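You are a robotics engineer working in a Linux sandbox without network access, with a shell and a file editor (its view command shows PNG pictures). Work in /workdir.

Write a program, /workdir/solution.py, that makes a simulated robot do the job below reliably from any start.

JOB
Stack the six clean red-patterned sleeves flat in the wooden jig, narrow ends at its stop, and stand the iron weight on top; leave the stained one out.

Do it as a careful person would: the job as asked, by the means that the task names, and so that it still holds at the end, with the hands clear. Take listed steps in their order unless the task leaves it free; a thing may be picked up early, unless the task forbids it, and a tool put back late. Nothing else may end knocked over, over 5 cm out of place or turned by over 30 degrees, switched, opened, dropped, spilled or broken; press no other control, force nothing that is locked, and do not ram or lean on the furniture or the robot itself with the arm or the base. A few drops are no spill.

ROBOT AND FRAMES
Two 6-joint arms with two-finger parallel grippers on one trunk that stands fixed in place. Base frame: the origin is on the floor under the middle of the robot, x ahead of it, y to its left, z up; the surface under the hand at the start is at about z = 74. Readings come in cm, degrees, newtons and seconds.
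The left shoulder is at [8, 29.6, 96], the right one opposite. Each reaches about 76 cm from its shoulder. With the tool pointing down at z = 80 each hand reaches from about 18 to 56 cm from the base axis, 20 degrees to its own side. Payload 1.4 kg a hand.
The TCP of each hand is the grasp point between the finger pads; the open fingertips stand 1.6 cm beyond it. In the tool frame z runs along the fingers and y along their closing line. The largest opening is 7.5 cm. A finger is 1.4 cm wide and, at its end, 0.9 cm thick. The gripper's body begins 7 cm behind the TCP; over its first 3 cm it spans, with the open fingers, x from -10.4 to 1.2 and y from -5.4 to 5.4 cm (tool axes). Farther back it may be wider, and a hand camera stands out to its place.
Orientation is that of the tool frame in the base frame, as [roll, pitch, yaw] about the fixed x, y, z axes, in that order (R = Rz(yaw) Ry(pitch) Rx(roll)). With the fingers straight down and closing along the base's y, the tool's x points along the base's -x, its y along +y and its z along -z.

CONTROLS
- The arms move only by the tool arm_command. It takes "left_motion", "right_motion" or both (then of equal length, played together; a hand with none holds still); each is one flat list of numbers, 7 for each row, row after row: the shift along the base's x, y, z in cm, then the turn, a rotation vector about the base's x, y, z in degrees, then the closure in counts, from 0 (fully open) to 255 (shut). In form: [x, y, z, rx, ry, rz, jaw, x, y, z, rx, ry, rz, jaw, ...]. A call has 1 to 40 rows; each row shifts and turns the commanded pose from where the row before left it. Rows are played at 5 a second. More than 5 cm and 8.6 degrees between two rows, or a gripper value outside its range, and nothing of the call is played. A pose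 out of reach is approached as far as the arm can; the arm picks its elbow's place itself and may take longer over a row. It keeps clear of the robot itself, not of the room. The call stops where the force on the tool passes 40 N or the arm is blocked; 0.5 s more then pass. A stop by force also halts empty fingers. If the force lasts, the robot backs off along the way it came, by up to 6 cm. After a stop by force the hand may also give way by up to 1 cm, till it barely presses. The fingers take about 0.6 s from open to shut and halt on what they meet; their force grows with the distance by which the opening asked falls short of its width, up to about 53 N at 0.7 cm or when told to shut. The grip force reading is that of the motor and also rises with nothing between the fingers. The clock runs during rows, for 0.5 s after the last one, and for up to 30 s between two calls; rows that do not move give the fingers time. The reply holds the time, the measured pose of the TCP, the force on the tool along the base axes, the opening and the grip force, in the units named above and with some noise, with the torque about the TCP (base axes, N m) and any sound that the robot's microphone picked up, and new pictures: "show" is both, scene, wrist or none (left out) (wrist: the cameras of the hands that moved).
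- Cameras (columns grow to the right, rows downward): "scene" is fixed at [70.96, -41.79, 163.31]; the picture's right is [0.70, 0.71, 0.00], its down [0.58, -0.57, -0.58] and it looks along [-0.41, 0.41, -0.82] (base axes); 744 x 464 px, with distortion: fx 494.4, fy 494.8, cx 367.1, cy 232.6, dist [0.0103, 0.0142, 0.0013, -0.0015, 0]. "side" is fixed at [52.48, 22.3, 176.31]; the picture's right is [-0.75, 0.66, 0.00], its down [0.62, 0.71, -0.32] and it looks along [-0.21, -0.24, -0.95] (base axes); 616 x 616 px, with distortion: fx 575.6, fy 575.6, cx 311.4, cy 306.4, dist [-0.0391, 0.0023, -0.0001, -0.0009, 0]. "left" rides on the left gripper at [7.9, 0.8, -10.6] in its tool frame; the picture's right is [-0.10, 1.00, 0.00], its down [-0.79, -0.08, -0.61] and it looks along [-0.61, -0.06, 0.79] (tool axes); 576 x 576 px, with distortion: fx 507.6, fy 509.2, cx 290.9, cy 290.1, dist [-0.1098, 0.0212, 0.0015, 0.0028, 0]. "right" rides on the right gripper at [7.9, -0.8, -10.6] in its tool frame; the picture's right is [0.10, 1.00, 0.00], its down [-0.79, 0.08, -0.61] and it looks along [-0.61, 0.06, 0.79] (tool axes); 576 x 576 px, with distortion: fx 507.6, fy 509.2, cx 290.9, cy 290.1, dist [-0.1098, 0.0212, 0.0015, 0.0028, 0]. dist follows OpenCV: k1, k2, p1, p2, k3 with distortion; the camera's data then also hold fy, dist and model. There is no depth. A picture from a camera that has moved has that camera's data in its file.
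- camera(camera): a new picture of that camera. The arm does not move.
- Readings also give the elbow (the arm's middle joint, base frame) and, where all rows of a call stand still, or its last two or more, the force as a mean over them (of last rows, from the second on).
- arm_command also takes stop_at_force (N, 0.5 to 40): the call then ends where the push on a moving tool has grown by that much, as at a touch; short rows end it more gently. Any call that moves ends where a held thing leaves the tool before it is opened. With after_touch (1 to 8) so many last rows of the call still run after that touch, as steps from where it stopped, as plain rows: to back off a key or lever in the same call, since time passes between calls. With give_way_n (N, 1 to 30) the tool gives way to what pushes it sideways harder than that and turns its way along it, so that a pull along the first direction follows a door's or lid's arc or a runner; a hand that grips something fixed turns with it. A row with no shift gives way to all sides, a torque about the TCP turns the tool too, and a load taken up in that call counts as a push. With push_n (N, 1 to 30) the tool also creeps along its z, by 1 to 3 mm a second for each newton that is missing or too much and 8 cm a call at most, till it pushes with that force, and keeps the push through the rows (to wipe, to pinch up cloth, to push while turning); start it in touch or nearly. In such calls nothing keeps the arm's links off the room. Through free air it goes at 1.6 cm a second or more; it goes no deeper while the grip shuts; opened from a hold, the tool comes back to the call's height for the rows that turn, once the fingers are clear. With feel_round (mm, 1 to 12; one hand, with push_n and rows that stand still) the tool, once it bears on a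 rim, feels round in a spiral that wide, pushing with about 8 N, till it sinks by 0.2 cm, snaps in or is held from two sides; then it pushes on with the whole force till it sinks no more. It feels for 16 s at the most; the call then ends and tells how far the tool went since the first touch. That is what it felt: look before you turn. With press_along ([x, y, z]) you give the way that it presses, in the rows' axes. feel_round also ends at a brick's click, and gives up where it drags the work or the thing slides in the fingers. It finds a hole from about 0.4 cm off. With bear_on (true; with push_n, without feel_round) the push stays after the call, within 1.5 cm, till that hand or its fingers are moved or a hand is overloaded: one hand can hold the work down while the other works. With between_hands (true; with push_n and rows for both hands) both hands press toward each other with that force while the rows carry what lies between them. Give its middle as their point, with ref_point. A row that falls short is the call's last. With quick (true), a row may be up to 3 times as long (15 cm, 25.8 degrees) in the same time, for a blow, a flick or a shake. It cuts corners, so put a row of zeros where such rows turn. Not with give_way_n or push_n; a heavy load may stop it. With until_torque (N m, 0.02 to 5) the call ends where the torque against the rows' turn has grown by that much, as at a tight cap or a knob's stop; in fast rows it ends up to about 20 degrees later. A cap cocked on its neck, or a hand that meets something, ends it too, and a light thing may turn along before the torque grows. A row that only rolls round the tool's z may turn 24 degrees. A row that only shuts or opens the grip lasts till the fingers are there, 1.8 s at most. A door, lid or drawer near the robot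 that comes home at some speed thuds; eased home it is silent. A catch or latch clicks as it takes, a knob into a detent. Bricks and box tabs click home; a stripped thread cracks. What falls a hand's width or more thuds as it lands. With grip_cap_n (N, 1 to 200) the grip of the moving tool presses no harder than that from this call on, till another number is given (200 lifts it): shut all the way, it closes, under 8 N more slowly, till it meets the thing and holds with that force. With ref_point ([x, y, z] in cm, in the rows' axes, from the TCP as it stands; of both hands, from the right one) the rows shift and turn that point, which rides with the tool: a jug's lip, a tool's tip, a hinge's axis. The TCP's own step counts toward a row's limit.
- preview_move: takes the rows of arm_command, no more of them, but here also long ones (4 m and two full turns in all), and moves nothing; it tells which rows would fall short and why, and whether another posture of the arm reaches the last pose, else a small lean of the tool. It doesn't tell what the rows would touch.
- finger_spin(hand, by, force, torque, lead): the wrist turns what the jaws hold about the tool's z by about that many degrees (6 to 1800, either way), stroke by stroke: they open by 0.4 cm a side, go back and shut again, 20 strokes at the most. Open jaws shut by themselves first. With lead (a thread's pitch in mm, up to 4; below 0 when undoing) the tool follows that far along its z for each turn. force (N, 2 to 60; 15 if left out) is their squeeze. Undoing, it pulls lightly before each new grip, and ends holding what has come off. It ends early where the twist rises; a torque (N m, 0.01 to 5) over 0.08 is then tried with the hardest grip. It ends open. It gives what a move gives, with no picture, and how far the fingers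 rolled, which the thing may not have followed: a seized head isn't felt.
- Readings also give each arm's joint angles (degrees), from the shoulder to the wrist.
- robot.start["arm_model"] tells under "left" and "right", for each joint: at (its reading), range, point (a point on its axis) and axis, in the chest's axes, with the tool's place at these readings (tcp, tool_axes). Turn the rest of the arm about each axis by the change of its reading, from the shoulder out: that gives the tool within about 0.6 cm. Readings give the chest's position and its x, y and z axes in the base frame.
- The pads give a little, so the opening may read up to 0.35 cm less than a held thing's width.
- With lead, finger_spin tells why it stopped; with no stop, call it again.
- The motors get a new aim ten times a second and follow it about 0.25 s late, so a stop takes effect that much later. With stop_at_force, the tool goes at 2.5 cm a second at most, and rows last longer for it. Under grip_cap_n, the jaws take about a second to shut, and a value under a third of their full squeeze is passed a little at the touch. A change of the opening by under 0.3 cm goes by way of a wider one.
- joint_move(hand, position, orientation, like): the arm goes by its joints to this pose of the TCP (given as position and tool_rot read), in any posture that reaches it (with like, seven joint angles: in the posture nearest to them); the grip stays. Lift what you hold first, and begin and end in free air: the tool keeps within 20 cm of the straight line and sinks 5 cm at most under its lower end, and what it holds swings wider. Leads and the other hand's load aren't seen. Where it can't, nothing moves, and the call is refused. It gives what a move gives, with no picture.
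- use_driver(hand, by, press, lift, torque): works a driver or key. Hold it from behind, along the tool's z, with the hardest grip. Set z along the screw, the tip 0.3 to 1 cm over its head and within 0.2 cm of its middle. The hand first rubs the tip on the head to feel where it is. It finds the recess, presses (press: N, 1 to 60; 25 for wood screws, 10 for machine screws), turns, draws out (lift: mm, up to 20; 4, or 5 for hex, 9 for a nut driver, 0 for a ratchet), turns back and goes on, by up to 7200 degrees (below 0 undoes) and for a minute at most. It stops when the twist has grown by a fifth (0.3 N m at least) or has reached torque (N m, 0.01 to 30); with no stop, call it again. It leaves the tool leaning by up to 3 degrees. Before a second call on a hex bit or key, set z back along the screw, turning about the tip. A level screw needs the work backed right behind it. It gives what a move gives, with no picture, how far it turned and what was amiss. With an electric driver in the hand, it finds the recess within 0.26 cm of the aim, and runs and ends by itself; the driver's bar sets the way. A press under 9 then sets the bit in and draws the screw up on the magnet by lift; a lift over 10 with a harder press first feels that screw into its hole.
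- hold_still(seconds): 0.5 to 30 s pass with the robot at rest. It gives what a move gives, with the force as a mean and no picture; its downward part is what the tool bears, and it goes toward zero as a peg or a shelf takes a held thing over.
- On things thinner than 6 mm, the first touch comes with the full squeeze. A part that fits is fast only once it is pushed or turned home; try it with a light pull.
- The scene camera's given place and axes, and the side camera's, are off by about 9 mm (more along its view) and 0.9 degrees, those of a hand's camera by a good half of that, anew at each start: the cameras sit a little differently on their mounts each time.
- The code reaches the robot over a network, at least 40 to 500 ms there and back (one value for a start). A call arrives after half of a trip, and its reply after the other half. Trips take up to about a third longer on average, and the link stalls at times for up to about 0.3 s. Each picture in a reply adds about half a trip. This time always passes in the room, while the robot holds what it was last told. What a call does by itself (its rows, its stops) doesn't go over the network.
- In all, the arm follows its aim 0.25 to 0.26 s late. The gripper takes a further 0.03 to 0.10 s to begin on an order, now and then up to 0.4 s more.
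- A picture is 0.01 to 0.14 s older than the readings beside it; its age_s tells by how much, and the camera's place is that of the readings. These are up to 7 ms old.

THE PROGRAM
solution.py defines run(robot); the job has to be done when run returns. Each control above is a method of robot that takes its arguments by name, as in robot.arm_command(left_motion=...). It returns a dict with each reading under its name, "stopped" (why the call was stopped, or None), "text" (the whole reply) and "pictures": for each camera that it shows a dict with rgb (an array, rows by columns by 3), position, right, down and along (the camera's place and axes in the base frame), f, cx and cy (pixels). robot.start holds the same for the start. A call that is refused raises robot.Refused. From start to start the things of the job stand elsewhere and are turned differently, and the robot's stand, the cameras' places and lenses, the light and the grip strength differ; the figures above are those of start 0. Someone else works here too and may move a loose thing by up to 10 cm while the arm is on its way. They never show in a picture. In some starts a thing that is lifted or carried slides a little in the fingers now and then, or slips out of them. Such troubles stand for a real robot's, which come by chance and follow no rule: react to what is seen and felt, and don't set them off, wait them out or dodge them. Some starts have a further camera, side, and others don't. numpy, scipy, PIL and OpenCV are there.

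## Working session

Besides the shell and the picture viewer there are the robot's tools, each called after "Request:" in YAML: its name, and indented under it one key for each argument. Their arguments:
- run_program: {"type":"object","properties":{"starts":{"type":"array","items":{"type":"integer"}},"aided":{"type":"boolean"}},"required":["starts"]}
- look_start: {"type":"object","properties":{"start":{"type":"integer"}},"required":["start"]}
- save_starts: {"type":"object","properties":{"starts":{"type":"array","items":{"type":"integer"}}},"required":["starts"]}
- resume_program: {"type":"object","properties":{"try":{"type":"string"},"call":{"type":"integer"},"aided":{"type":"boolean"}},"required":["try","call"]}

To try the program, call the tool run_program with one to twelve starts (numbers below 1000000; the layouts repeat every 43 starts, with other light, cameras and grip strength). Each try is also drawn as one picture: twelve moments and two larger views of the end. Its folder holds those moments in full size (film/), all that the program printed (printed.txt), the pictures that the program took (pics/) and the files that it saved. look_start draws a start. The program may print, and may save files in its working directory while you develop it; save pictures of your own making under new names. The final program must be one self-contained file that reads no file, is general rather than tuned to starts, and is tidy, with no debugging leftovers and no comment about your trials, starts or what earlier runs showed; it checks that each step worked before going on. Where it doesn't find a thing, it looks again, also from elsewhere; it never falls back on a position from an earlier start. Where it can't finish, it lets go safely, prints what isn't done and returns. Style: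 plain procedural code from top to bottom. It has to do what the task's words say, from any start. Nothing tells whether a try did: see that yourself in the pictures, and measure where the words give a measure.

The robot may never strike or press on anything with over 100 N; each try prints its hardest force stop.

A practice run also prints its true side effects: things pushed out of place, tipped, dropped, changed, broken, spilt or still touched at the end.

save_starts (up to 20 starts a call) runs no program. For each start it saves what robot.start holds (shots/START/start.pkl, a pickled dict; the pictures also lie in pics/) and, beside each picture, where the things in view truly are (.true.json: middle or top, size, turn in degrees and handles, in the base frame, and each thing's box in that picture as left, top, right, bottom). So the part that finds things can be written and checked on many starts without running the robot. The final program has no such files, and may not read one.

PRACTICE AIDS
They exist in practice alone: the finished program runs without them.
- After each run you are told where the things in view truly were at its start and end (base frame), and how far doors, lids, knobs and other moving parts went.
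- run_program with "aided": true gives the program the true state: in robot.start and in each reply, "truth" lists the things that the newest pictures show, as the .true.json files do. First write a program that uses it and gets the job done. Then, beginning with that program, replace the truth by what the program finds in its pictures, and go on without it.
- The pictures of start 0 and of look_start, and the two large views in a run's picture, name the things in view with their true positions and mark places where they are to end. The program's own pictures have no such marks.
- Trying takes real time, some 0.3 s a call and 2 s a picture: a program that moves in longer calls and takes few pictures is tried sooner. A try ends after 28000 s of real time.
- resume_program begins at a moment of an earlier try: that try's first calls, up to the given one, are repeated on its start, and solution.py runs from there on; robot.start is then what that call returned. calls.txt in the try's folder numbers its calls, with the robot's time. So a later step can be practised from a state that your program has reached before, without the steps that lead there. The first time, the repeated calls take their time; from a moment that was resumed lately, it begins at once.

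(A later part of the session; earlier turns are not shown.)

```bash
cd /workdir; cat dev/p4.py; cat dev/t_weight.py; cat dev/dbg.py
```

```text
# ---------------------------------------------------------------- weight

def camera_clear(job, place, axes):
    camera = place + axes @ [7.9, 0, -10.6]
    gaps = [np.hypot(max(0, -cv2.pointPolygonTest(part["corners"][:, :2].astype(np.float32), tuple(camera[:2]), True)), max(0, camera[2] - part["high"]))
            for part in things(job, margin=0)]
    return min(gaps + [camera[2] - TOP]) > 2.8 and (camera[0] > 22 or camera[2] > 90)


def stance(arm, job, foot, lean, spare):
    """Tool axes with this lean in which the arm can hold the standing weight with its camera clear of everything, or None."""
    knob = foot + KNOB
    for swing in (0, 12, -12, 24, -24, 36, -36, 50, -50):
        axes = turn(z=bearing(arm, knob) + swing) @ turn(y=-lean) @ DOWN
        if all(camera_clear(job, knob - back * axes[:, 2], axes) for back in (0, 2, 4)) and reaches(arm, (knob + [0, 0, 2], axes), spare):
            return axes
    return None


def plan_weight(arms, job, foot, goal):
    """The arm that can carry the weight most upright, and its tool axes for taking it and for setting it down."""
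    for spare, lean, arm in itertools.product((3, 2, 1, 0), (15, 25, 33, 40, 45, 50, 54, 57), arms):
        taking, setting = stance(arm, job, foot, lean, spare), stance(arm, job, goal, lean, spare)
        if taking is not None and setting is not None:
            note('   plan', arm['name'], lean, spare, foot, np.degrees(np.arctan2([taking[1, 2], setting[1, 2]], [taking[0, 2], setting[0, 2]])))  #D
            return arm, taking, setting
    raise Unfinished("the weight is out of reach")


def find_weight(arms, job, goal):
    """Where the scene camera shows the weight's foot, and whether that is in the jig."""
    for arm in arms:
        withdraw(arm)
    view = new_view(arms[0]["robot"].camera(camera="scene")["pictures"]["scene"])
    foot, match = spot_weight(view, (58, -5, TOP), (28, 45))
    x, y, _ = into(job["jig"], foot + job["scene_shift"])
    in_jig = 0 < x < 27 and abs(y) < 8
    if in_jig:
        foot, match = spot_weight(view, (foot[0], foot[1], goal[2]), (3, 3), 0.3)
    note('   scene weight', foot + job["scene_shift"], match, in_jig, into(job['jig'], foot + job["scene_shift"])); wsnap(view, foot); wtruth(arms[0]['robot'], job)  #D
    return foot + job["scene_shift"], in_jig and match > 0.6


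def see_weight(arm, foot, axes, back, room):
    """Look from this far back at the weight. Returns its foot, if it shows within this room of where it is expected."""
    move(arm, [(foot + KNOB - back * axes[:, 2], axes)], step=2, rest=2, show="wrist")
    view = hand_view(arm)
    dump(arm, {'knob': foot + KNOB})  #D
    seen, match = spot_weight(view, foot, (room, room))
    note('   knob', seen - foot, round(match, 2), fit_weight(view, seen) - foot); wsnap(view, fit_weight(view, seen))  #D
    return fit_weight(view, seen) if match > 0.5 else None


def grip_knob(arm, knob, axes):
    """Shut the fingers on the knob; higher up if they meet the disc, deeper if they meet nothing. Tells whether they hold it."""
    move(arm, [(knob - 1.5 * axes[:, 2], axes)], step=1.2)
    for _ in range(3):
        arrive(arm, (knob, axes), 0.35, step=0.8)
        move(arm, [], 0, rest=5)
        wtruth(arm['robot'], None, arm)  #D
        if 2 < arm["gap"] < 3.2:
            return True
        knob = knob + ([0, 0, 0.8] if arm["gap"] > 2 else 0.8 * axes[:, 2])
        move(arm, [], 7.5, rest=4)
    return False


def carry(arm, knob, axes):
    """Lift the weight and bring its knob just above this place. Tells whether it is still held."""
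    lifted = arm["place"] + [0, 0, 7], arm["axes"]
    for _ in range(3):
        if arm["gap"] > 1 and arm["place"][2] < lifted[0][2] - 1.5:
            move(arm, [lifted], step=1.2)
    for height, step in ((6, 2), (4, 1), (2.5, 0.8), (1.2, 0.6)):
        if arm["gap"] > 1:
            wtruth(arm['robot'], None, arm)  #D
            move(arm, [(knob + [0, 0, height], axes)], step=step)
    wtruth(arm['robot'], None, arm)  #D
    return arm["gap"] > 1


def set_down(arm):
    """Sink by the shoulder alone until the weight stands, so that no other joint shoves it and the stack sideways."""
    q = arm["motors"] + arm["bias"]
    sink = np.array([0, 0.3 / -forward(arm, q)[2][2, 1], 0, 0, 0, 0])
    for k in range(2, 13):
        pose = forward(arm, q + k * sink)[:2]
        move(arm, [pose], free=False)
        if arm["place"][2] > pose[0][2] + 0.5:
            break
    wtruth(arm['robot'], None, arm)  #D


def let_go(arm, lead):
    """Give the arm back the lead that it had without a load, open and back off."""
    arm["lead"] = lead
    move(arm, [(arm["place"], arm["axes"])], free=False)
    move(arm, [], 6, rest=4)
    place, axes = arm["place"], arm["axes"]
    move(arm, [(place - 1.5 * axes[:, 2] + [0, 0, 1.5], axes), (place - 4 * axes[:, 2] + [0, 0, 5], axes)], step=1.2)


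def place_weight(arms, job):
    """Move the weight until the scene camera shows it standing on the middle of the stack."""
    goal = outof(job["jig"], (13.8, 0, DECK + 0.1 * job["stacked"] + 0.2))
    for attempt in range(7):
        rough, in_jig = find_weight(arms, job, goal)
        if in_jig and np.linalg.norm(rough - goal) < 1.7 + 0.3 * attempt:
            return
        arm, taking, setting = plan_weight(arms, job, rough, goal)
        move(arm, [(rough + KNOB - 10 * taking[:, 2] + [0, 0, 4], taking)], 7.5, rest=0)
        foot = see_weight(arm, rough, taking, 10, 9)
        if foot is not None:
            arm, taking, setting = plan_weight([arm], job, np.r_[foot[:2], rough[2]], goal)
            foot = see_weight(arm, foot, taking, 5, 2)
        if foot is None:
            continue
        hold = KNOB + [0, 0, 0.7 * taking[2, 2] ** 2]
        gripped, lead = grip_knob(arm, foot + hold, taking), arm["lead"]
        if gripped and carry(arm, goal + hold + in_jig * (foot - rough) + 0.8 * outward(arm, goal), setting):
            set_down(arm)
        let_go(arm, lead)
    raise Unfinished("the weight does not stand on the middle of the stack")


# ---------------------------------------------------------------- the job

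def run(robot):
    right, left = new_arm(robot, "right"), new_arm(robot, "left")
    try:
        job = find_jig(right)
        stack_sleeves(right, left, job)
        place_weight((right, left), job)
    except (Unfinished, robot.Refused) as reason:
        print("Not done:", reason)
    for arm in (right, left):
        withdraw(arm)
    truth(robot, 'end')  #D


# ---------------------------------------------------------------- weight

def camera_clear(job, place, axes):
    camera = place + axes @ [7.9, 0, -10.6]
    gaps = [np.hypot(max(0, -cv2.pointPolygonTest(part["corners"][:, :2].astype(np.float32), tuple(camera[:2]), True)), max(0, camera[2] - part["high"]))
            for part in things(job, margin=0)]
    return min(gaps + [camera[2] - TOP]) > 2.8 and (camera[0] > 22 or camera[2] > 90)


def stance(arm, job, foot, lean, spare):
    """Tool axes with this lean in which the arm can hold the standing weight with its camera clear of everything, or None."""
    knob = foot + KNOB
    for swing in (0, 12, -12, 24, -24, 36, -36, 50, -50):
        axes = turn(z=bearing(arm, knob) + swing) @ turn(y=-lean) @ DOWN
        if all(camera_clear(job, knob - back * axes[:, 2], axes) for back in (0, 2, 4)) and reaches(arm, (knob + [0, 0, 2], axes), spare):
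            return axes
    return None


def plan_weight(arms, job, foot, goal):
    """The arm that can carry the weight most upright, and its tool axes for taking it and for setting it down."""
    for spare, lean, arm in itertools.product((3, 2, 1, 0), (15, 25, 33, 40, 45, 50, 54, 57), arms):
        taking, setting = stance(arm, job, foot, lean, spare), stance(arm, job, goal, lean, spare)
        if taking is not None and setting is not None:
            note('   plan', arm['name'], lean, spare, foot, np.degrees(np.arctan2([taking[1, 2], setting[1, 2]], [taking[0, 2], setting[0, 2]])))  #D
            return arm, taking, setting
    raise Unfinished("the weight is out of reach")


def find_weight(arms, job, goal):
    """Where the scene camera shows the weight's foot, and whether that is in the jig."""
    for arm in arms:
        withdraw(arm)
    view = new_view(arms[0]["robot"].camera(camera="scene")["pictures"]["scene"])
    foot, match = spot_weight(view, (58, -5, TOP), (28, 45))
    x, y, _ = into(job["jig"], foot + job["scene_shift"])
    in_jig = 0 < x < 27 and abs(y) < 8
    if in_jig:
        foot, match = spot_weight(view, (foot[0], foot[1], goal[2]), (3, 3), 0.3)
    note('   scene weight', foot + job["scene_shift"], match, in_jig, into(job['jig'], foot + job["scene_shift"])); wsnap(view, foot); wtruth(arms[0]['robot'], job)  #D
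    return foot + job["scene_shift"], in_jig and match > 0.6


def see_weight(arm, foot, axes, back, room):
    """Look from this far back at the weight. Returns its foot, if it shows within this room of where it is expected."""
    move(arm, [(foot + KNOB - back * axes[:, 2], axes)], step=2, rest=2, show="wrist")
    view = hand_view(arm)
    dump(arm, {'knob': foot + KNOB})  #D
    seen, match = spot_weight(view, foot, (room, room))
    note('   knob', seen - foot, round(match, 2), fit_weight(view, seen) - foot); wsnap(view, fit_weight(view, seen))  #D
    return fit_weight(view, seen) if match > 0.5 else None


def grip_knob(arm, knob, axes):
    """Shut the fingers on the knob; higher up if they meet the disc, deeper if they meet nothing. Tells whether they hold it."""
    move(arm, [(knob - 1.5 * axes[:, 2], axes)], step=1.2)
    for _ in range(3):
        arrive(arm, (knob, axes), 0.35, step=0.8)
        move(arm, [], 0, rest=5)
        wtruth(arm['robot'], None, arm)  #D
        if 2 < arm["gap"] < 3.2:
            return True
        knob = knob + ([0, 0, 0.8] if arm["gap"] > 2 else 0.8 * axes[:, 2])
        move(arm, [], 7.5, rest=4)
    return False


def carry(arm, knob, axes):
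    """Lift the weight and bring its knob just above this place. Tells whether it is still held."""
    lifted = arm["place"] + [0, 0, 7], arm["axes"]
    for _ in range(3):
        if arm["gap"] > 1 and arm["place"][2] < lifted[0][2] - 1.5:
            move(arm, [lifted], step=1.2)
    for height, step in ((6, 2), (4, 1), (2.5, 0.8), (1.2, 0.6)):
        if arm["gap"] > 1:
            wtruth(arm['robot'], None, arm)  #D
            move(arm, [(knob + [0, 0, height], axes)], step=step)
    wtruth(arm['robot'], None, arm)  #D
    return arm["gap"] > 1


def set_down(arm):
    """Sink by the shoulder alone until the weight stands, so that no other joint shoves it and the stack sideways."""
    q = arm["motors"] + arm["bias"]
    sink = np.array([0, 0.3 / -forward(arm, q)[2][2, 1], 0, 0, 0, 0])
    for k in range(2, 13):
        pose = forward(arm, q + k * sink)[:2]
        move(arm, [pose], free=False)
        if arm["place"][2] > pose[0][2] + 0.5:
            break
    wtruth(arm['robot'], None, arm)  #D


def let_go(arm, lead):
    """Give the arm back the lead that it had without a load, open and back off."""
    arm["lead"] = lead
    move(arm, [(arm["place"], arm["axes"])], free=False)
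    move(arm, [], 6, rest=4)
    place, axes = arm["place"], arm["axes"]
    move(arm, [(place - 1.5 * axes[:, 2] + [0, 0, 1.5], axes), (place - 4 * axes[:, 2] + [0, 0, 5], axes)], step=1.2)


def place_weight(arms, job):
    """Move the weight until the scene camera shows it standing on the middle of the stack."""
    goal = outof(job["jig"], (14.2, 0, DECK + 0.1 * job["stacked"] + 0.2))
    for attempt in range(7):
        rough, in_jig = find_weight(arms, job, goal)
        if in_jig and np.linalg.norm(rough - goal) < 1.8 + 0.3 * attempt:
            return
        arm, taking, setting = plan_weight(arms, job, rough, goal)
        move(arm, [(rough + KNOB - 10 * taking[:, 2] + [0, 0, 4], taking)], 7.5, rest=0)
        foot = see_weight(arm, rough, taking, 10, 9)
        if foot is not None:
            arm, taking, setting = plan_weight([arm], job, np.r_[foot[:2], rough[2]], goal)
            foot = see_weight(arm, foot, taking, 5, 2)
        if foot is None:
            continue
        hold = KNOB + [0, 0, 0.7 * taking[2, 2] ** 2]
        gripped, lead = grip_knob(arm, foot + hold, taking), arm["lead"]
        if gripped and carry(arm, goal + hold + in_jig * (foot - rough), setting):
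            set_down(arm)
        let_go(arm, lead)
    raise Unfinished("the weight does not stand on the middle of the stack")


# ---------------------------------------------------------------- the job

def run(robot):
    right, left = new_arm(robot, "right"), new_arm(robot, "left")
    job = find_jig(right)
    make_room(right, job)
    find_sleeve(left, job, 0)
    place_weight((right, left), job)
    for arm in (right, left):
        withdraw(arm)
np.set_printoptions(precision=2, suppress=True, linewidth=190)  #D
LAST, COUNT = [None], [0]  #D
def note(*a): print(*a, file=open('log.txt', 'a'), flush=True)  #D
def keep(view, edges, found): LAST[0] = view, edges, found  #D
DEBUG.append(keep)  #D
def snap(tag, marks=()):  #D
    view, edges, found = LAST[0]; im = view['lens']['rgb'][..., ::-1].copy(); vis = shows(view, edges['points'])  #D
    for k, (u, v) in enumerate(project(view, edges['points'])):  #D
        if vis[k]: cv2.circle(im, (int(u * 8), int(v * 8)), 12, (255, 0, 0) if found[k] else (0, 0, 255), -1, cv2.LINE_AA, 3)  #D
    for u, v in project(view, np.reshape(marks, (-1, 3))): cv2.circle(im, (int(u), int(v)), 2, (255, 0, 255), -1)  #D
    COUNT[0] += 1; cv2.imwrite('v%02d_%s.jpg' % (COUNT[0], tag), im)  #D
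TRUE = {}  #D
def truth(robot, tag='', lo=-99, hi=99):  #D
    if 'truth' not in robot.start: return  #D
    def poses(rep):  #D
        out = []  #D
        for t in {tuple(t['centre']): t for t in rep['truth'] if 'sleeve' in t['name']}.values():  #D
            c = np.array(t['corners']); k = int(np.argmin([np.linalg.norm(c[i] - c[(i + 1) % 4]) for i in range(4)]))  #D
            a, b = (c[k] + c[(k + 1) % 4]) / 2, (c[(k + 2) % 4] + c[(k + 3) % 4]) / 2  #D
            out.append((np.r_[a[:2], np.degrees(np.arctan2(*(b - a)[1::-1]))], t['top_z'], t['name'][0]))  #D
        return sorted(out, key=lambda o: o[0][1])  #D
    if 'J' not in TRUE: TRUE['J'] = poses(robot.start)[0][0] * [1, 1, 0] + [0.15, -16.5, 0]  #D
    rep = robot.camera(camera='side' if 'side' in robot.start['pictures'] else 'scene')  #D
    note('     TRUE', tag, *['%s%s z%.1f' % (n if n == 's' else '', relative(TRUE['J'], p).round(1), z - 75) for p, z, n in poses(rep) if lo < p[1] - TRUE['J'][1] < hi])  #D
DUMPS = [0]  #D
def dump(arm, job):  #D
    import pickle; DUMPS[0] += 1  #D
    a = {k: v for k, v in arm.items() if k != 'robot'}; a['reply'] = {'pictures': {k: dict(v) for k, v in a['reply'].get('pictures', {}).items()}}  #D
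    pickle.dump((a, job), open('d%02d.pkl' % DUMPS[0], 'wb')); note('   dump', DUMPS[0])  #D
def held(arm, job, tag, near=None):  #D
    robot = arm['robot']  #D
    if 'truth' not in robot.start: return  #D
    if 'J' not in TRUE: truth(robot)  #D
    rep = robot.camera(camera='side' if 'side' in robot.start['pictures'] else 'scene')  #D
    tip = tip_of(arm, job['jig']); ts = [t for t in rep['truth'] if 'sleeve' in t['name']]  #D
    t = min(ts, key=lambda t: np.linalg.norm((into(TRUE['J'], t['centre']) - [0, 0, 75] - tip - [-1, 4, 0]) * [1, 1, 3]))  #D
    c = into(TRUE['J'], t['corners']) - [0, 0, 75]  #D
    note('     HELD', tag, 'tip', tip.round(1), 'NF', c[0].round(1), 'NN', c[1].round(1), 'WN', c[2].round(1), 'WF', c[3].round(1), 'C', (into(TRUE['J'], t['centre']) - [0, 0, 75]).round(1))  #D
def wtruth(robot, job, arm=None):  #D
    if 'truth' not in robot.start: return  #D
    if 'J' not in TRUE: truth(robot)  #D
    rep = robot.camera(camera='scene')  #D
    for t in rep['truth']:  #D
        if 'weight' in t['name']: note('     WEIGHT', np.array(t['centre']), 'jig', into(TRUE['J'], t['centre']), {k: v for k, v in t.items() if 'tilt' in k or 'top' in k}, '' if arm is None else ('tcp-knob', arm['place'] - t['centre'] - [0, 0, 1.4])); break  #D
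def wsnap(view, foot):  #D
    im = view['lens']['rgb'][..., ::-1].copy()  #D
    for r, lo, hi in WEIGHT:  #D
        for z in (lo, hi):  #D
            for u, v in project(view, foot + ring(r, z)): cv2.circle(im, (int(u), int(v)), 1, (255, 0, 255), -1)  #D
    COUNT[0] += 1; cv2.imwrite('v%02d_weight.jpg' % COUNT[0], np.hstack([im, cv2.cvtColor((255 * view['maps'][DARK] * view['free']).astype(np.uint8), cv2.COLOR_GRAY2BGR)]))  #D
```

```bash
cd /workdir; cat dev/p1.py; cat dev/show.sh
```

```text
import itertools

import cv2
import numpy as np
from scipy.ndimage import gaussian_filter1d, map_coordinates
from scipy.optimize import least_squares
from scipy.spatial.transform import Rotation

# Lengths are in cm and angles in degrees. A flat pose is (x, y, yaw).
DEBUG = []  #D
TABLE, WOOD, PAPER, DARK = range(4)
TOP = 74.0
DECK = TOP + 1.0
FENCE_TOP = DECK + 2.1
FENCES = np.array([(2.2, 9.8), (18.6, 26.2)])
RAILS = (4.0, 11.0, 18.0, 24.4)
WEIGHT = [(3.1, 0, 1.6), (0.7, 1.6, 3.0), (1.3, 3.0, 4.6)]  # radius, bottom and top of its disc, neck and knob
KNOB = np.array([0, 0, 3.7])
ROW = 16.5 + 7 * np.arange(7)  # from the jig along the rails: the overlapping sleeves, the topmost first
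PARKING, STATION = 16.0, 30.5  # likewise: places for the stained sleeve, and for those beyond the right arm's reach
DOWN = np.diag([-1.0, 1.0, -1.0])
RAKE, EDGE_YAW = -15, -7  # the fingers' slant in the plane of their pads, and the direction of a sleeve's near edge
SCOOP_GAP, HELD = 3.4, 0.06


# ---------------------------------------------------------------- geometry

def turn(x=0.0, y=0.0, z=0.0):
    return Rotation.from_euler("xyz", [x, y, z], degrees=True).as_matrix()


def spin(vector):
    return Rotation.from_rotvec(vector, degrees=True).as_matrix()


def rotvec(axes):
    return Rotation.from_matrix(axes).as_rotvec(degrees=True)


def unit(v):
    return v / np.maximum(np.linalg.norm(v, axis=-1, keepdims=True), 1e-9)


def ramp(value, low, high):
    return np.clip((value - low) / (high - low), 0, 1)


def span(half, step):
    return np.arange(-round(half / step), round(half / step) + 1) * step


def outof(pose, points):
    """Points given in a flat pose's frame, in the frame around it."""
    return np.asarray(points, float) @ turn(z=pose[2]).T + [pose[0], pose[1], 0]


def into(pose, points):
    return (np.asarray(points, float) - [pose[0], pose[1], 0]) @ turn(z=pose[2])


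def relative(frame, pose):
    """A flat pose as seen from another."""
    return np.r_[into(frame, [pose[0], pose[1], 0])[:2], pose[2] - frame[2]]


def absolute(frame, pose):
    return np.r_[outof(frame, [pose[0], pose[1], 0])[:2], pose[2] + frame[2]]


def solid(pose, x, right, left, low, high, kind):
    """A prism between two x, with the y of its right and left sides at each of them."""
    corners = [(x[0], right[0], 0), (x[1], right[1], 0), (x[1], left[1], 0), (x[0], left[0], 0)]
    return {"corners": outof(pose, corners), "low": low, "high": high, "kind": kind}


def fixtures(jig):
    """The jig's board, stop and four fences, then the rails; the origin is the middle of the stop's inner face."""
    parts = [solid(jig, (-1.1, 28.2), (-5.25, -8.0), (5.25, 8.0), TOP, DECK, WOOD),
             solid(jig, (-0.9, 0), (-3, -3), (3, 3), DECK, FENCE_TOP, WOOD)]
    for x in FENCES:
        inner = 3.45 + 0.12 * x
        parts += [solid(jig, x, inner, inner + 0.9, DECK, FENCE_TOP, WOOD), solid(jig, x, -inner - 0.9, -inner, DECK, FENCE_TOP, WOOD)]
    return parts + [solid(jig, (x - 0.72, x + 0.72), (9.55, 9.55), (65.6, 65.6), TOP, DECK - 0.1, WOOD) for x in RAILS]


def sleeve(pose, height=DECK, margin=0.0):
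    """A sleeve; its origin is the middle of its narrow end."""
    half = np.array([3.15, 6.95]) + margin
    return solid(pose, (-0.25 - margin, 27.0 + margin), -half, half, height - 0.02, height, PAPER)


def first_hit(origin, rays, solids):
    """For each ray the index of the solid that it meets first, or -1."""
    nearest, index = np.full(len(rays), np.inf), np.full(len(rays), -1)
    for k, part in enumerate(solids):
        corners = part["corners"]
        normals = np.vstack([np.cross(np.roll(corners, -1, 0) - corners, [0, 0, 1]), [0, 0, 1], [0, 0, -1]])
        room = np.r_[(normals[:4] * corners).sum(1), part["high"], -part["low"]] - normals @ origin
        rate = rays @ normals.T + 1e-12
        enter = np.where(rate < 0, room / rate, 0).max(1)
        hit = (enter < np.where(rate > 0, room / rate, np.inf).min(1)) & (enter < nearest)
        nearest[hit], index[hit] = enter[hit], k
    return index


# ---------------------------------------------------------------- pictures

def materials(rgb):
    """How much each pixel looks like table, wood, paper or dark metal, with the table as the reference colour."""
    smooth = cv2.GaussianBlur(rgb.astype(np.float32), (0, 0), 0.8)
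    level = np.log(smooth + 4)
    spots = cv2.blur(level, (9, 9))[::4, ::4].reshape(-1, 3)
    greenness = spots @ [-0.7, 1, -0.3]
    r, g, b = np.moveaxis(level - np.median(spots[greenness > np.percentile(greenness, 92)], 0), 2, 0)
    table = ramp(r - g, 0.26, 0.1) * ramp(b - g, 0.25, 0.15) * ramp(smooth[..., 0], 235, 205)
    wood = ramp(r - g, 0.15, 0.4) * ramp(b - g, 0.02, -0.1)
    rest = (1 - table) * (1 - wood)
    paper = rest * ramp(r, 0.2, 0.7)
    return np.array([table, wood, paper, np.maximum(rest - paper, ramp(g, -0.65, -1.0))], np.float32)


def project(view, points):
    lens = view["lens"]
    c = (points - view["place"]) @ view["axes"]
    x, y = (np.clip(c[..., k] / np.maximum(c[..., 2], 0.5), -1.5, 1.5) for k in (0, 1))
    k1, k2, p1, p2, k3 = lens.get("dist", np.zeros(5))
    r = x * x + y * y
    gain = 1 + r * (k1 + r * (k2 + r * k3))
    u = x * gain + 2 * p1 * x * y + p2 * (r + 2 * x * x)
    v = y * gain + 2 * p2 * x * y + p1 * (r + 2 * y * y)
    return np.stack([lens["cx"] + lens["f"] * u, lens["cy"] + lens.get("fy", lens["f"]) * v], -1)


def new_view(picture):
    """A picture with its camera's pose, its materials, and the two maps that step up at wood and at paper."""
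    maps = materials(picture["rgb"])
    return {"lens": picture, "maps": maps, "steps": {WOOD: (1 + maps[WOOD] - maps[TABLE]) / 2, PAPER: maps[PAPER]},
            "free": np.pad(np.ones(np.array(maps[0].shape) - 8, np.uint8), 4), "place": np.array(picture["position"], float),
            "axes": np.array([picture["right"], picture["down"], picture["along"]], float).T}


def mask_fingers(view, tcp, axes, gap):
    sections = [(0.8, -0.8, 1.8, 0.5), (1.0, -2.8, -1.0, 1.0), (1.3, -5, -3.4, 1.7), (1.3, -9, -7.0, 3.4)]
    for side, k in itertools.product((-1, 1), range(3)):
        corners = [(x, side * (gap / 2 + y), z) for front, back, z, thick in sections[k:k + 2] for x, y in ((front, -0.12), (front, thick), (back, -0.12))]
        cv2.fillConvexPoly(view["free"], cv2.convexHull(project(view, np.array(corners) @ axes.T + tcp).astype(np.int32)), 0)
    view["free"][int(project(view, axes @ [1.3, 0, -6.4] + tcp)[1]):] = 0


def sample(image, uv):
    return map_coordinates(image, [uv[..., 1], uv[..., 0]], order=1, mode="nearest", output=float)


def shows(view, points):
    return sample(view["free"], project(view, points)) > 0.9


def sample_steps(steps, kinds, uv):
    values = np.zeros(uv.shape[:-1])
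    for kind, image in steps.items():
        values[kinds == kind] = sample(image, uv[kinds == kind])
    return values


def outline(view, solids, wanted, spacing=0.33):
    """Points on the wanted solids' edges where two materials should meet, with normals toward the paper or the wood."""
    points, tangents, owners = [], [], []
    for k in wanted:
        part = solids[k]
        for a, b in zip(part["corners"], np.roll(part["corners"], -1, 0)):
            count = int(np.linalg.norm(b - a) / spacing) + 1
            for z in [part["high"]] + [part["low"]] * (part["kind"] == WOOD):
                points += list(a + np.outer((np.arange(count) + 0.5) / count, b - a) + [0, 0, z])
                tangents += [b - a] * count
                owners += [k] * count
    points, owners = np.array(points), np.array(owners)
    rays = unit(points - view["place"])
    across = unit(np.cross(rays, tangents))
    hits = np.array([first_hit(view["place"], rays + side * 0.002 * across, solids) for side in (-1, 1)])
    before, after = np.array([part["kind"] for part in solids] + [TABLE])[hits]
    keep = (before != after) & (hits == owners).any(0) & (rays @ view["axes"][:, 2] > 0.55)
    normals = unit(project(view, points + 0.02 * across) - project(view, points)) * np.sign(after - before)[:, None]
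    return {"points": points[keep], "normals": normals[keep], "kinds": np.maximum(before, after)[keep], "owners": owners[keep]}


def search(view, edges, pose, grids, gap):
    """The flat pose on a grid around this one at which the edges agree best with the view."""
    steps = {kind: cv2.GaussianBlur(image, (0, 0), gap / 2) for kind, image in view["steps"].items()}
    local, offset, best = into(pose, edges["points"]), gap * edges["normals"][:, None], (-np.inf, pose)
    for dy, dyaw in itertools.product(*grids[1:]):
        tries = pose + np.array([(dx, dy, dyaw) for dx in grids[0]])
        uv = project(view, outof((0, tries[0, 1], tries[0, 2]), local)[:, None] + tries * [1, 0, 0])
        rise = sample_steps(steps, edges["kinds"], uv + offset) - sample_steps(steps, edges["kinds"], uv - offset)
        score = (rise * np.abs(rise) * sample(view["free"], uv)).sum(0)
        if score.max() > best[0]:
            best = score.max(), tries[score.argmax()]
    return best[1]


def nearest_edges(view, edges, uv, reach):
    """How far along its normal each edge shows in the view, and how clearly."""
    blur = 1.5 + reach / 10
    margin = int(3 * blur)
    offsets = np.arange(-reach - margin, reach + margin + 1)
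    line = uv[:, None] + offsets[:, None] * edges["normals"][:, None]
    rise = 2.5 * blur * gaussian_filter1d(sample_steps(view["steps"], edges["kinds"], line), blur, order=1) * sample(view["free"], line)
    offsets, rise = offsets[margin:-margin], rise[:, margin:-margin]
    k = np.clip((rise * (1 - 0.3 * (offsets / reach) ** 2)).argmax(1), 1, len(offsets) - 2)
    a, b, c = (rise[np.arange(len(k)), k + j] for j in (-1, 0, 1))
    return offsets[k] + 0.5 * np.clip((a - c) / np.minimum(a - 2 * b + c, -1e-6), -1, 1), b


def shifted(view, pivot, change):
    rotation = spin(change[3:6])
    return dict(view, place=rotation @ (view["place"] - pivot) + pivot + change[:3], axes=rotation @ view["axes"])


def fit(view, pivot, doubt, reaches, solids, wanted, pose=None):
    """Fit the view's camera, and with a pose also the sleeve that lies there, to the edges in the picture.

    The camera shifts and turns about the pivot within about doubt (cm, degrees). Returns that change, the sleeve's pose,
    the number of edge points found on the solids, and the share found of those on the solids and of those on the sleeve."""
    x, sigma = np.zeros(9), np.r_[np.repeat(doubt, 3), 1.0, 1.0, 3.0]
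    start = np.zeros(3) if pose is None else pose
    extra = [] if pose is None else [len(solids)]
    for reach in reaches:
        now = shifted(view, pivot, x)
        edges = outline(now, solids + [sleeve(start + x[6:], DECK + 0.03)][:len(extra)], list(wanted) + extra)
        uv = project(now, edges["points"])
        offset, clear = nearest_edges(now, edges, uv, reach)
        own, local, weight = edges["owners"] == len(solids), into(start + x[6:], edges["points"]), 1.0 * (clear > 0.4)

        def misses(x):
            points = np.where(own[:, None], outof(start + x[6:], local), edges["points"])
            return weight * (((project(shifted(view, pivot, x), points) - uv) * edges["normals"]).sum(1) - offset)

        def costs(x, scale=0.25 * reach + 0.5):
            miss = misses(x) / scale
            return np.r_[scale * np.sign(miss) * np.sqrt(np.log1p(miss ** 2)), 1.5 * x / sigma]

        x = least_squares(costs, x, max_nfev=10).x
    found, expected = (weight > 0) & (np.abs(misses(x)) < 2.5), shows(now, edges["points"])
    shares = [(found & part).sum() / max((expected & part).sum(), 12) for part in (~own, own)]
    if DEBUG: DEBUG[0](shifted(view, pivot, x), edges, found)  #D
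    return x[:6], start + x[6:], (found & ~own).sum(), shares


def find_mount(picture, tcp, axes, gap):
    """Place and axes of a hand's camera in the tool frame, corrected by where the fingertips show."""
    view = new_view(picture)
    dark = -np.log(cv2.GaussianBlur(picture["rgb"].astype(np.float32), (0, 0), 0.8).max(2) + 10)
    view["steps"] = {DARK: -np.exp(-dark)}
    chain = np.array([(-0.55, 0.06, 1.36), (0.6, 0.06, 1.5), (0.6, 0.37, 1.5), (0.6, 0.68, -0.35)]) + [0, gap / 2, 0]
    along = np.concatenate([k + (np.arange(n) + 0.5) / n for k, n in enumerate((8, 5, 8))])
    side = np.repeat([-1, 1], len(along))[:, None]

    def pixels(shift, ahead=0.0):
        points = np.tile(np.transpose([np.interp(along + ahead, range(4), c) for c in chain.T]), (2, 1))
        return project(view, (points * np.where([0, 1, 0], side, 1) - shift) @ axes.T + tcp)

    uv = pixels(np.zeros(3))
    edges = {"normals": unit(pixels(np.zeros(3), 0.02) - uv)[:, ::-1] * [-1, 1] * side, "kinds": np.full(len(uv), DARK)}
    tries = np.array(list(itertools.product(span(56, 2), repeat=2)))
    for finger in np.split(np.arange(len(uv)), 2):
        inner, outer = (sample(dark, uv[finger] + tries[:, None] + s * edges["normals"][finger]) for s in (2.5, -2.5))
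        uv[finger] += tries[(np.clip(inner - outer, -0.5, 0.5).mean(1) - 0.5 * inner.std(1)).argmax()]
    shift = least_squares(lambda s: (pixels(s) - uv).ravel(), np.zeros(3)).x
    for reach in (5, 3):
        uv = pixels(shift)
        offset, _ = nearest_edges(view, edges, uv, reach)
        shift = least_squares(lambda s: ((pixels(s) - uv) * edges["normals"]).sum(1) - offset, shift, loss="soft_l1", f_scale=0.5).x
    return axes.T @ (view["place"] - tcp) + shift, axes.T @ view["axes"]


def blot(view, pose):
    """The area of solid brown that the view shows on a sleeve."""
    x, y = np.meshgrid(np.arange(1, 26, 0.25), span(6, 0.25))
    points = outof(pose, np.dstack([x, y, np.full_like(x, DECK)]))
    brown = (sample(view["maps"][WOOD], project(view, points)) > 0.5) & shows(view, points) & (np.abs(y) < 2 + 0.12 * x)
    return cv2.erode(brown.astype(np.uint8), np.ones((5, 5))).sum() / 16


def ring(radius, height, count=24):
    angles = np.arange(count) * 2 * np.pi / count
    return np.stack([radius * np.cos(angles), radius * np.sin(angles), np.full(count, height)], 1)


def spot_weight(view, around, room, step=0.7):
    """The foot of the weight, searched within this room of a point at the same height, and how well it matches (0 to 1)."""
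    feet = np.add(around, [(x, y, 0) for x in span(room[0], step) for y in span(room[1], step)])
    inside, outside = np.vstack([ring(2.5, 1.6, 12), ring(1.3, 1.6, 6), ring(0.6, 4.6, 3)]), ring(4.3, 0.8, 16)
    score = np.zeros(len(feet))
    for points, wanted in ((inside, view["maps"][DARK]), (outside, 1 - view["maps"][DARK])):
        uv = project(view, feet[:, None] + points)
        seen = sample(view["free"], uv)
        score += (sample(wanted, uv) * seen).sum(1) / np.maximum(seen.sum(1), 0.7 * len(points))
    return feet[score.argmax()], score.max() - 1


def fit_weight(view, foot):
    """Shift the weight in all three directions until its silhouette covers the iron in the view."""
    gain = (2 * view["maps"][DARK] - 1) * view["free"]

    def cover(foot):
        mask = np.zeros(gain.shape, np.uint8)
        for radius, low, high in WEIGHT:
            uv = project(view, foot + np.vstack([ring(radius, low), ring(radius, high)]))
            cv2.fillConvexPoly(mask, cv2.convexHull(np.round(16 * uv).astype(np.int32)), 1, shift=4)
        return gain[mask > 0].sum()

    sight = unit(foot - view["place"])
    steps = np.array([view["axes"][:, 0], np.cross(sight, view["axes"][:, 0]), 2 * sight])
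    for size in (0.4, 0.4, 0.4, 0.2, 0.2, 0.2, 0.1, 0.1, 0.05):
        for step in steps:
            foot = max((foot + s * size * step for s in (0, -1, 1)), key=cover)
    return foot
# usage: show.sh run [width]
grep -v "dump\|^  mv.*gap [0-9.]* $" /workdir/runs/$1*/log.txt -h | sed 's/  */ /g; s/np.float64//g; s/, .foot_top_z.*}//' | cut -c1-${2:-200}
```

```bash
cd /workdir; ls runs | tail -8; sh dev/show.sh 046_start11 170 | tail -40; cat runs/046_start11/printed.txt | tail -20
```

```text
041_start0
042_start0
043_start0
044_start11
045_start0
046_start0
046_start11
046_start13
 slid [ 0.04 -1.07 0.15]
 slid [ 0.02 -0.67 0.4 ]
 slid [0.06 0.26 0.35]
 slid [-0.07 1.6 0.17]
 shut 15.46 [15.61 -2.19 1.74] 0.17
 HELD low 0.17 tip [15.3 -3.3 2.5] NF [-0. 2.5 0.4] NN [ 0.1 -2.9 1.7] WN [26.9 -5.6 2.2] WF [26.6 6.2 0.4] C [13.7 0.1 1.2]
 cam [ 0. 0. -0.] [ 0.04 0.04 -0.03 0.11 0.17 0.13] 97 0.89
 cam [ 0. 0. -0.] [ 0.04 0.04 -0.03 0.11 0.17 0.13] 97 0.89
 cam [ 0. 0. -0.] [ 0.03 0.04 -0.02 0.09 0.15 0.1 ] 98 0.91
 TRUE laid [-0.1 -0.6 2.2] z0.5 [-0.1 -0.5 1.3] z0.3 [-0.1 -0.2 0.9] z0.6 [ 0. -0.2 0.9] z0.3 [-0.1 -0.1 0.9] z0.5
 cam [ 0. 0. -0.] [-0.18 -0.43 0.06 0.36 0.26 -0.07] 417 0.89
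 faults [0. 0. 0.13 0.07] [12 16 14 16] [-0.6 -0.6 -0.6 -0.6 -0.6 -0.7 -0.7 -0.7 -0.7]
 cam [ 0. 0. -0.] [ 0.04 0.26 0.39 -0.03 -0.37 0.11] 263 0.92
 sleeve 2 [-0.91 16.43 -0.45] [ 0.04 0.11 0.02 -0.23 0.15 -0.08] 313 [0.95 1.01] blot 11.5
 drag [-0.04 6.98 0.45] [11.9 1.5 0. ] (0, -8, (-38.104029157802145))
 touch [ 0.18 -0.05 -0.55] -1.072165379807987
 short [-0.29 1.06 -0. ] [ 3.2 -6.1 3.8]
 short [-0.73 0.69 -0. ] [ 3.7 -6. 2.8]
 short [-0.69 0.19 -0. ] [ 3.6 -4.4 4.5]
 TRUE dragged s[-0.1 23. 0.2] z0.1
 cam [ 0. 0. -0.] [ 0.07 -0.04 -0.21 0.03 -0.14 0.11] 349 0.99
 sleeve 2 [-0.26 23.12 0.26] [ 0.05 0.12 0.03 -0.19 0.22 -0.09] 383 [0.98 1.01] blot 9.625
 drag [-0.51 7.38 -0.26] [11.54 1.5 0. ] (0, -8, (-31.058720055692984))
 touch [-0.02 -0.04 -0.64] -1.072165379807987
 short [-0.45 0.91 -0. ] [ 4. -5.2 3.6]
 short [-0.95 0.63 -0. ] [ 4.1 -4.9 3.4]
 short [-0.7 0.29 -0. ] [ 3.6 -3.9 3.5]
 TRUE dragged s[ 0.1 29.9 -0.2] z0.1
 cam [ 0. 0. -0.] [ 0.02 -0.2 -0.13 0.26 -0.02 0.16] 317 1.01
 sleeve 2 [-0.15 30.09 0.07] [ 0.06 0.29 0.06 -0.18 0.3 -0.08] 350 [1. 1.01] blot 9.625
 scene weight [ 69.87 -10. 74. ] 0.8430511099251687 False [40.57 9.55 74. ]
 WEIGHT [70.1 -8.1 76.3] jig [40.25 11.4 76.3 ] {'tilt': 0 
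 plan right 57 3 [ 69.87 -10. 74. ] [-6.61 40.1 ]
 knob [-3.5 1.4 0. ] 0.67 [ 0.59 1.57 -0.89]
 plan right 57 2 [70.46 -8.43 74. ] [-5.49 40.1 ]
 knob [-2.1 0. 0. ] 0.68 [-0.15 0.05 0.05]
 WEIGHT [70.2 -8. 76.3] jig [40.35 11.5 76.3 ] {'tilt': 0 ('tcp-knob', array([ 0.08, -0.34, -0.59]))
 mv r t 452.8 err [-1.12 -0.18 -1.45] [-1.11 3.5 0.51] F [-0.9 -0.2 -1.9] gap 2.69 stopped in row 6 (right hand): the arm was blocked; the commanded pose is now the measu
 mv r t 458.1 err [-1.03 -0.28 -1.04] [-0.69 2.87 0.58] F [-0.8 0.3 -2.2] gap 2.69 stopped in row 4 (right hand): the arm was blocked; the commanded pose is now the measu
 TRUE end [-0.1 -0.6 2. ] z0.5 [-0.1 -0.5 1.3] z0.3 [-0.1 -0.2 0.9] z0.6 [ 0. -0.2 0.9] z0.3 [-0.1 -0.1 0.9] z0.5 s[ 0.1 29.9 -0.2] z0.1
Not done: the right arm is blocked
```

```bash
cd /workdir; grep -n "" runs/046_start11/log.txt | tail -22 | cut -c1-330; tail -22 runs/046_start11/calls.txt | cut -c1-260; cat runs/046_start11/printed.txt
```

```text
490:   sleeve 2 [-0.15 30.09  0.07] [ 0.06  0.29  0.06 -0.18  0.3  -0.08] 350 [1.   1.01] blot 9.625
491:  mv l t 429.7 err [ 0.75 -0.27  0.37] [-0.41 -2.04 -0.54] F [-0.6 -0.1 -1.8] gap 7.47 
492:  mv r t 431.7 err [0.27 0.27 0.31] [ 1.04 -1.21 -0.71] F [ 4.3 -1.6  2.2] gap 7.5 
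493:   scene weight [ 69.87 -10.    74.  ] 0.8430511099251687 False [40.57  9.55 74.  ]
494:     WEIGHT [70.1 -8.1 76.3] jig [40.25 11.4  76.3 ] {'tilt': 0, 'foot_top_z': [74.0, 78.6]} 
495:   plan right 57 3 [ 69.87 -10.    74.  ] [-6.61 40.1 ]
496:  mv r t 438.0 err [-0.46  0.22 -0.21] [-0.08  0.82  0.61] F [-7.  -2.9  0.7] gap 7.5 
497:  mv r t 439.5 err [-0.26 -0.17 -0.45] [-0.7   0.58 -0.21] F [0.5 0.7 2. ] gap 7.5 
498:   dump 39
499:   knob [-3.5  1.4  0. ] 0.67 [ 0.59  1.57 -0.89]
500:   plan right 57 2 [70.46 -8.43 74.  ] [-5.49 40.1 ]
501:  mv r t 443.2 err [0.18 0.24 0.47] [ 0.39 -0.43  0.76] F [-11.2  -4.1   1.4] gap 7.5 
502:   dump 40
503:   knob [-2.1  0.   0. ] 0.68 [-0.15  0.05  0.05]
504:  mv r t 444.9 err [ 0.27 -0.1   0.31] [ 0.12 -0.12 -0.04] F [-12.9  -6.    2.1] gap 7.5 
505:  mv r t 446.1 err [-0.12  0.05 -0.1 ] [-0.01  0.09  0.  ] F [-14.8  -5.9   2.7] gap 7.5 
506:     WEIGHT [70.2 -8.  76.3] jig [40.35 11.5  76.3 ] {'tilt': 0, 'foot_top_z': [74.0, 78.6]} ('tcp-knob', array([ 0.08, -0.34, -0.59]))
507:  mv r t 450.5 err [-1.88 -0.73 -5.05] [-2.46  6.57  0.3 ] F [-1.8 -1.2 -7.7] gap 2.69 
508:  mv r t 452.8 err [-1.12 -0.18 -1.45] [-1.11  3.5   0.51] F [-0.9 -0.2 -1.9] gap 2.69 stopped in row 6 (right hand): the arm was blocked; the commanded pose is now the measured one
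509:  mv r t 458.1 err [-1.03 -0.28 -1.04] [-0.69  2.87  0.58] F [-0.8  0.3 -2.2] gap 2.69 stopped in row 4 (right hand): the arm was blocked; the commanded pose is now the measured one
510:  mv r t 463.0 err [ 1.95 -0.06  1.52] [-2.43 -7.52 -1.91] F [-0.3  0.3 -8.6] gap 2.69 
511:     TRUE end [-0.1 -0.6  2. ] z0.5 [-0.1 -0.5  1.3] z0.3 [-0.1 -0.2  0.9] z0.6 [ 0.  -0.2  0.9] z0.3 [-0.1 -0.1  0.9] z0.5 s[ 0.1 29.9 -0.2] z0.1
266 419.6 s arm_command
267 421.2 s arm_command
268 423.1 s arm_command
269 424.5 s arm_command
270 424.6 s camera
271 426.5 s arm_command
272 429.7 s arm_command
273 431.7 s arm_command
274 431.8 s camera
275 432.1 s camera
276 438.0 s arm_command
277 439.5 s arm_command
278 443.2 s arm_command
279 444.9 s arm_command
280 446.1 s arm_command
281 448.3 s arm_command
282 448.4 s camera
283 450.5 s arm_command
284 452.8 s arm_command
285 458.1 s arm_command
286 463.0 s arm_command
287 463.1 s camera
Not done: the right arm is blocked
```

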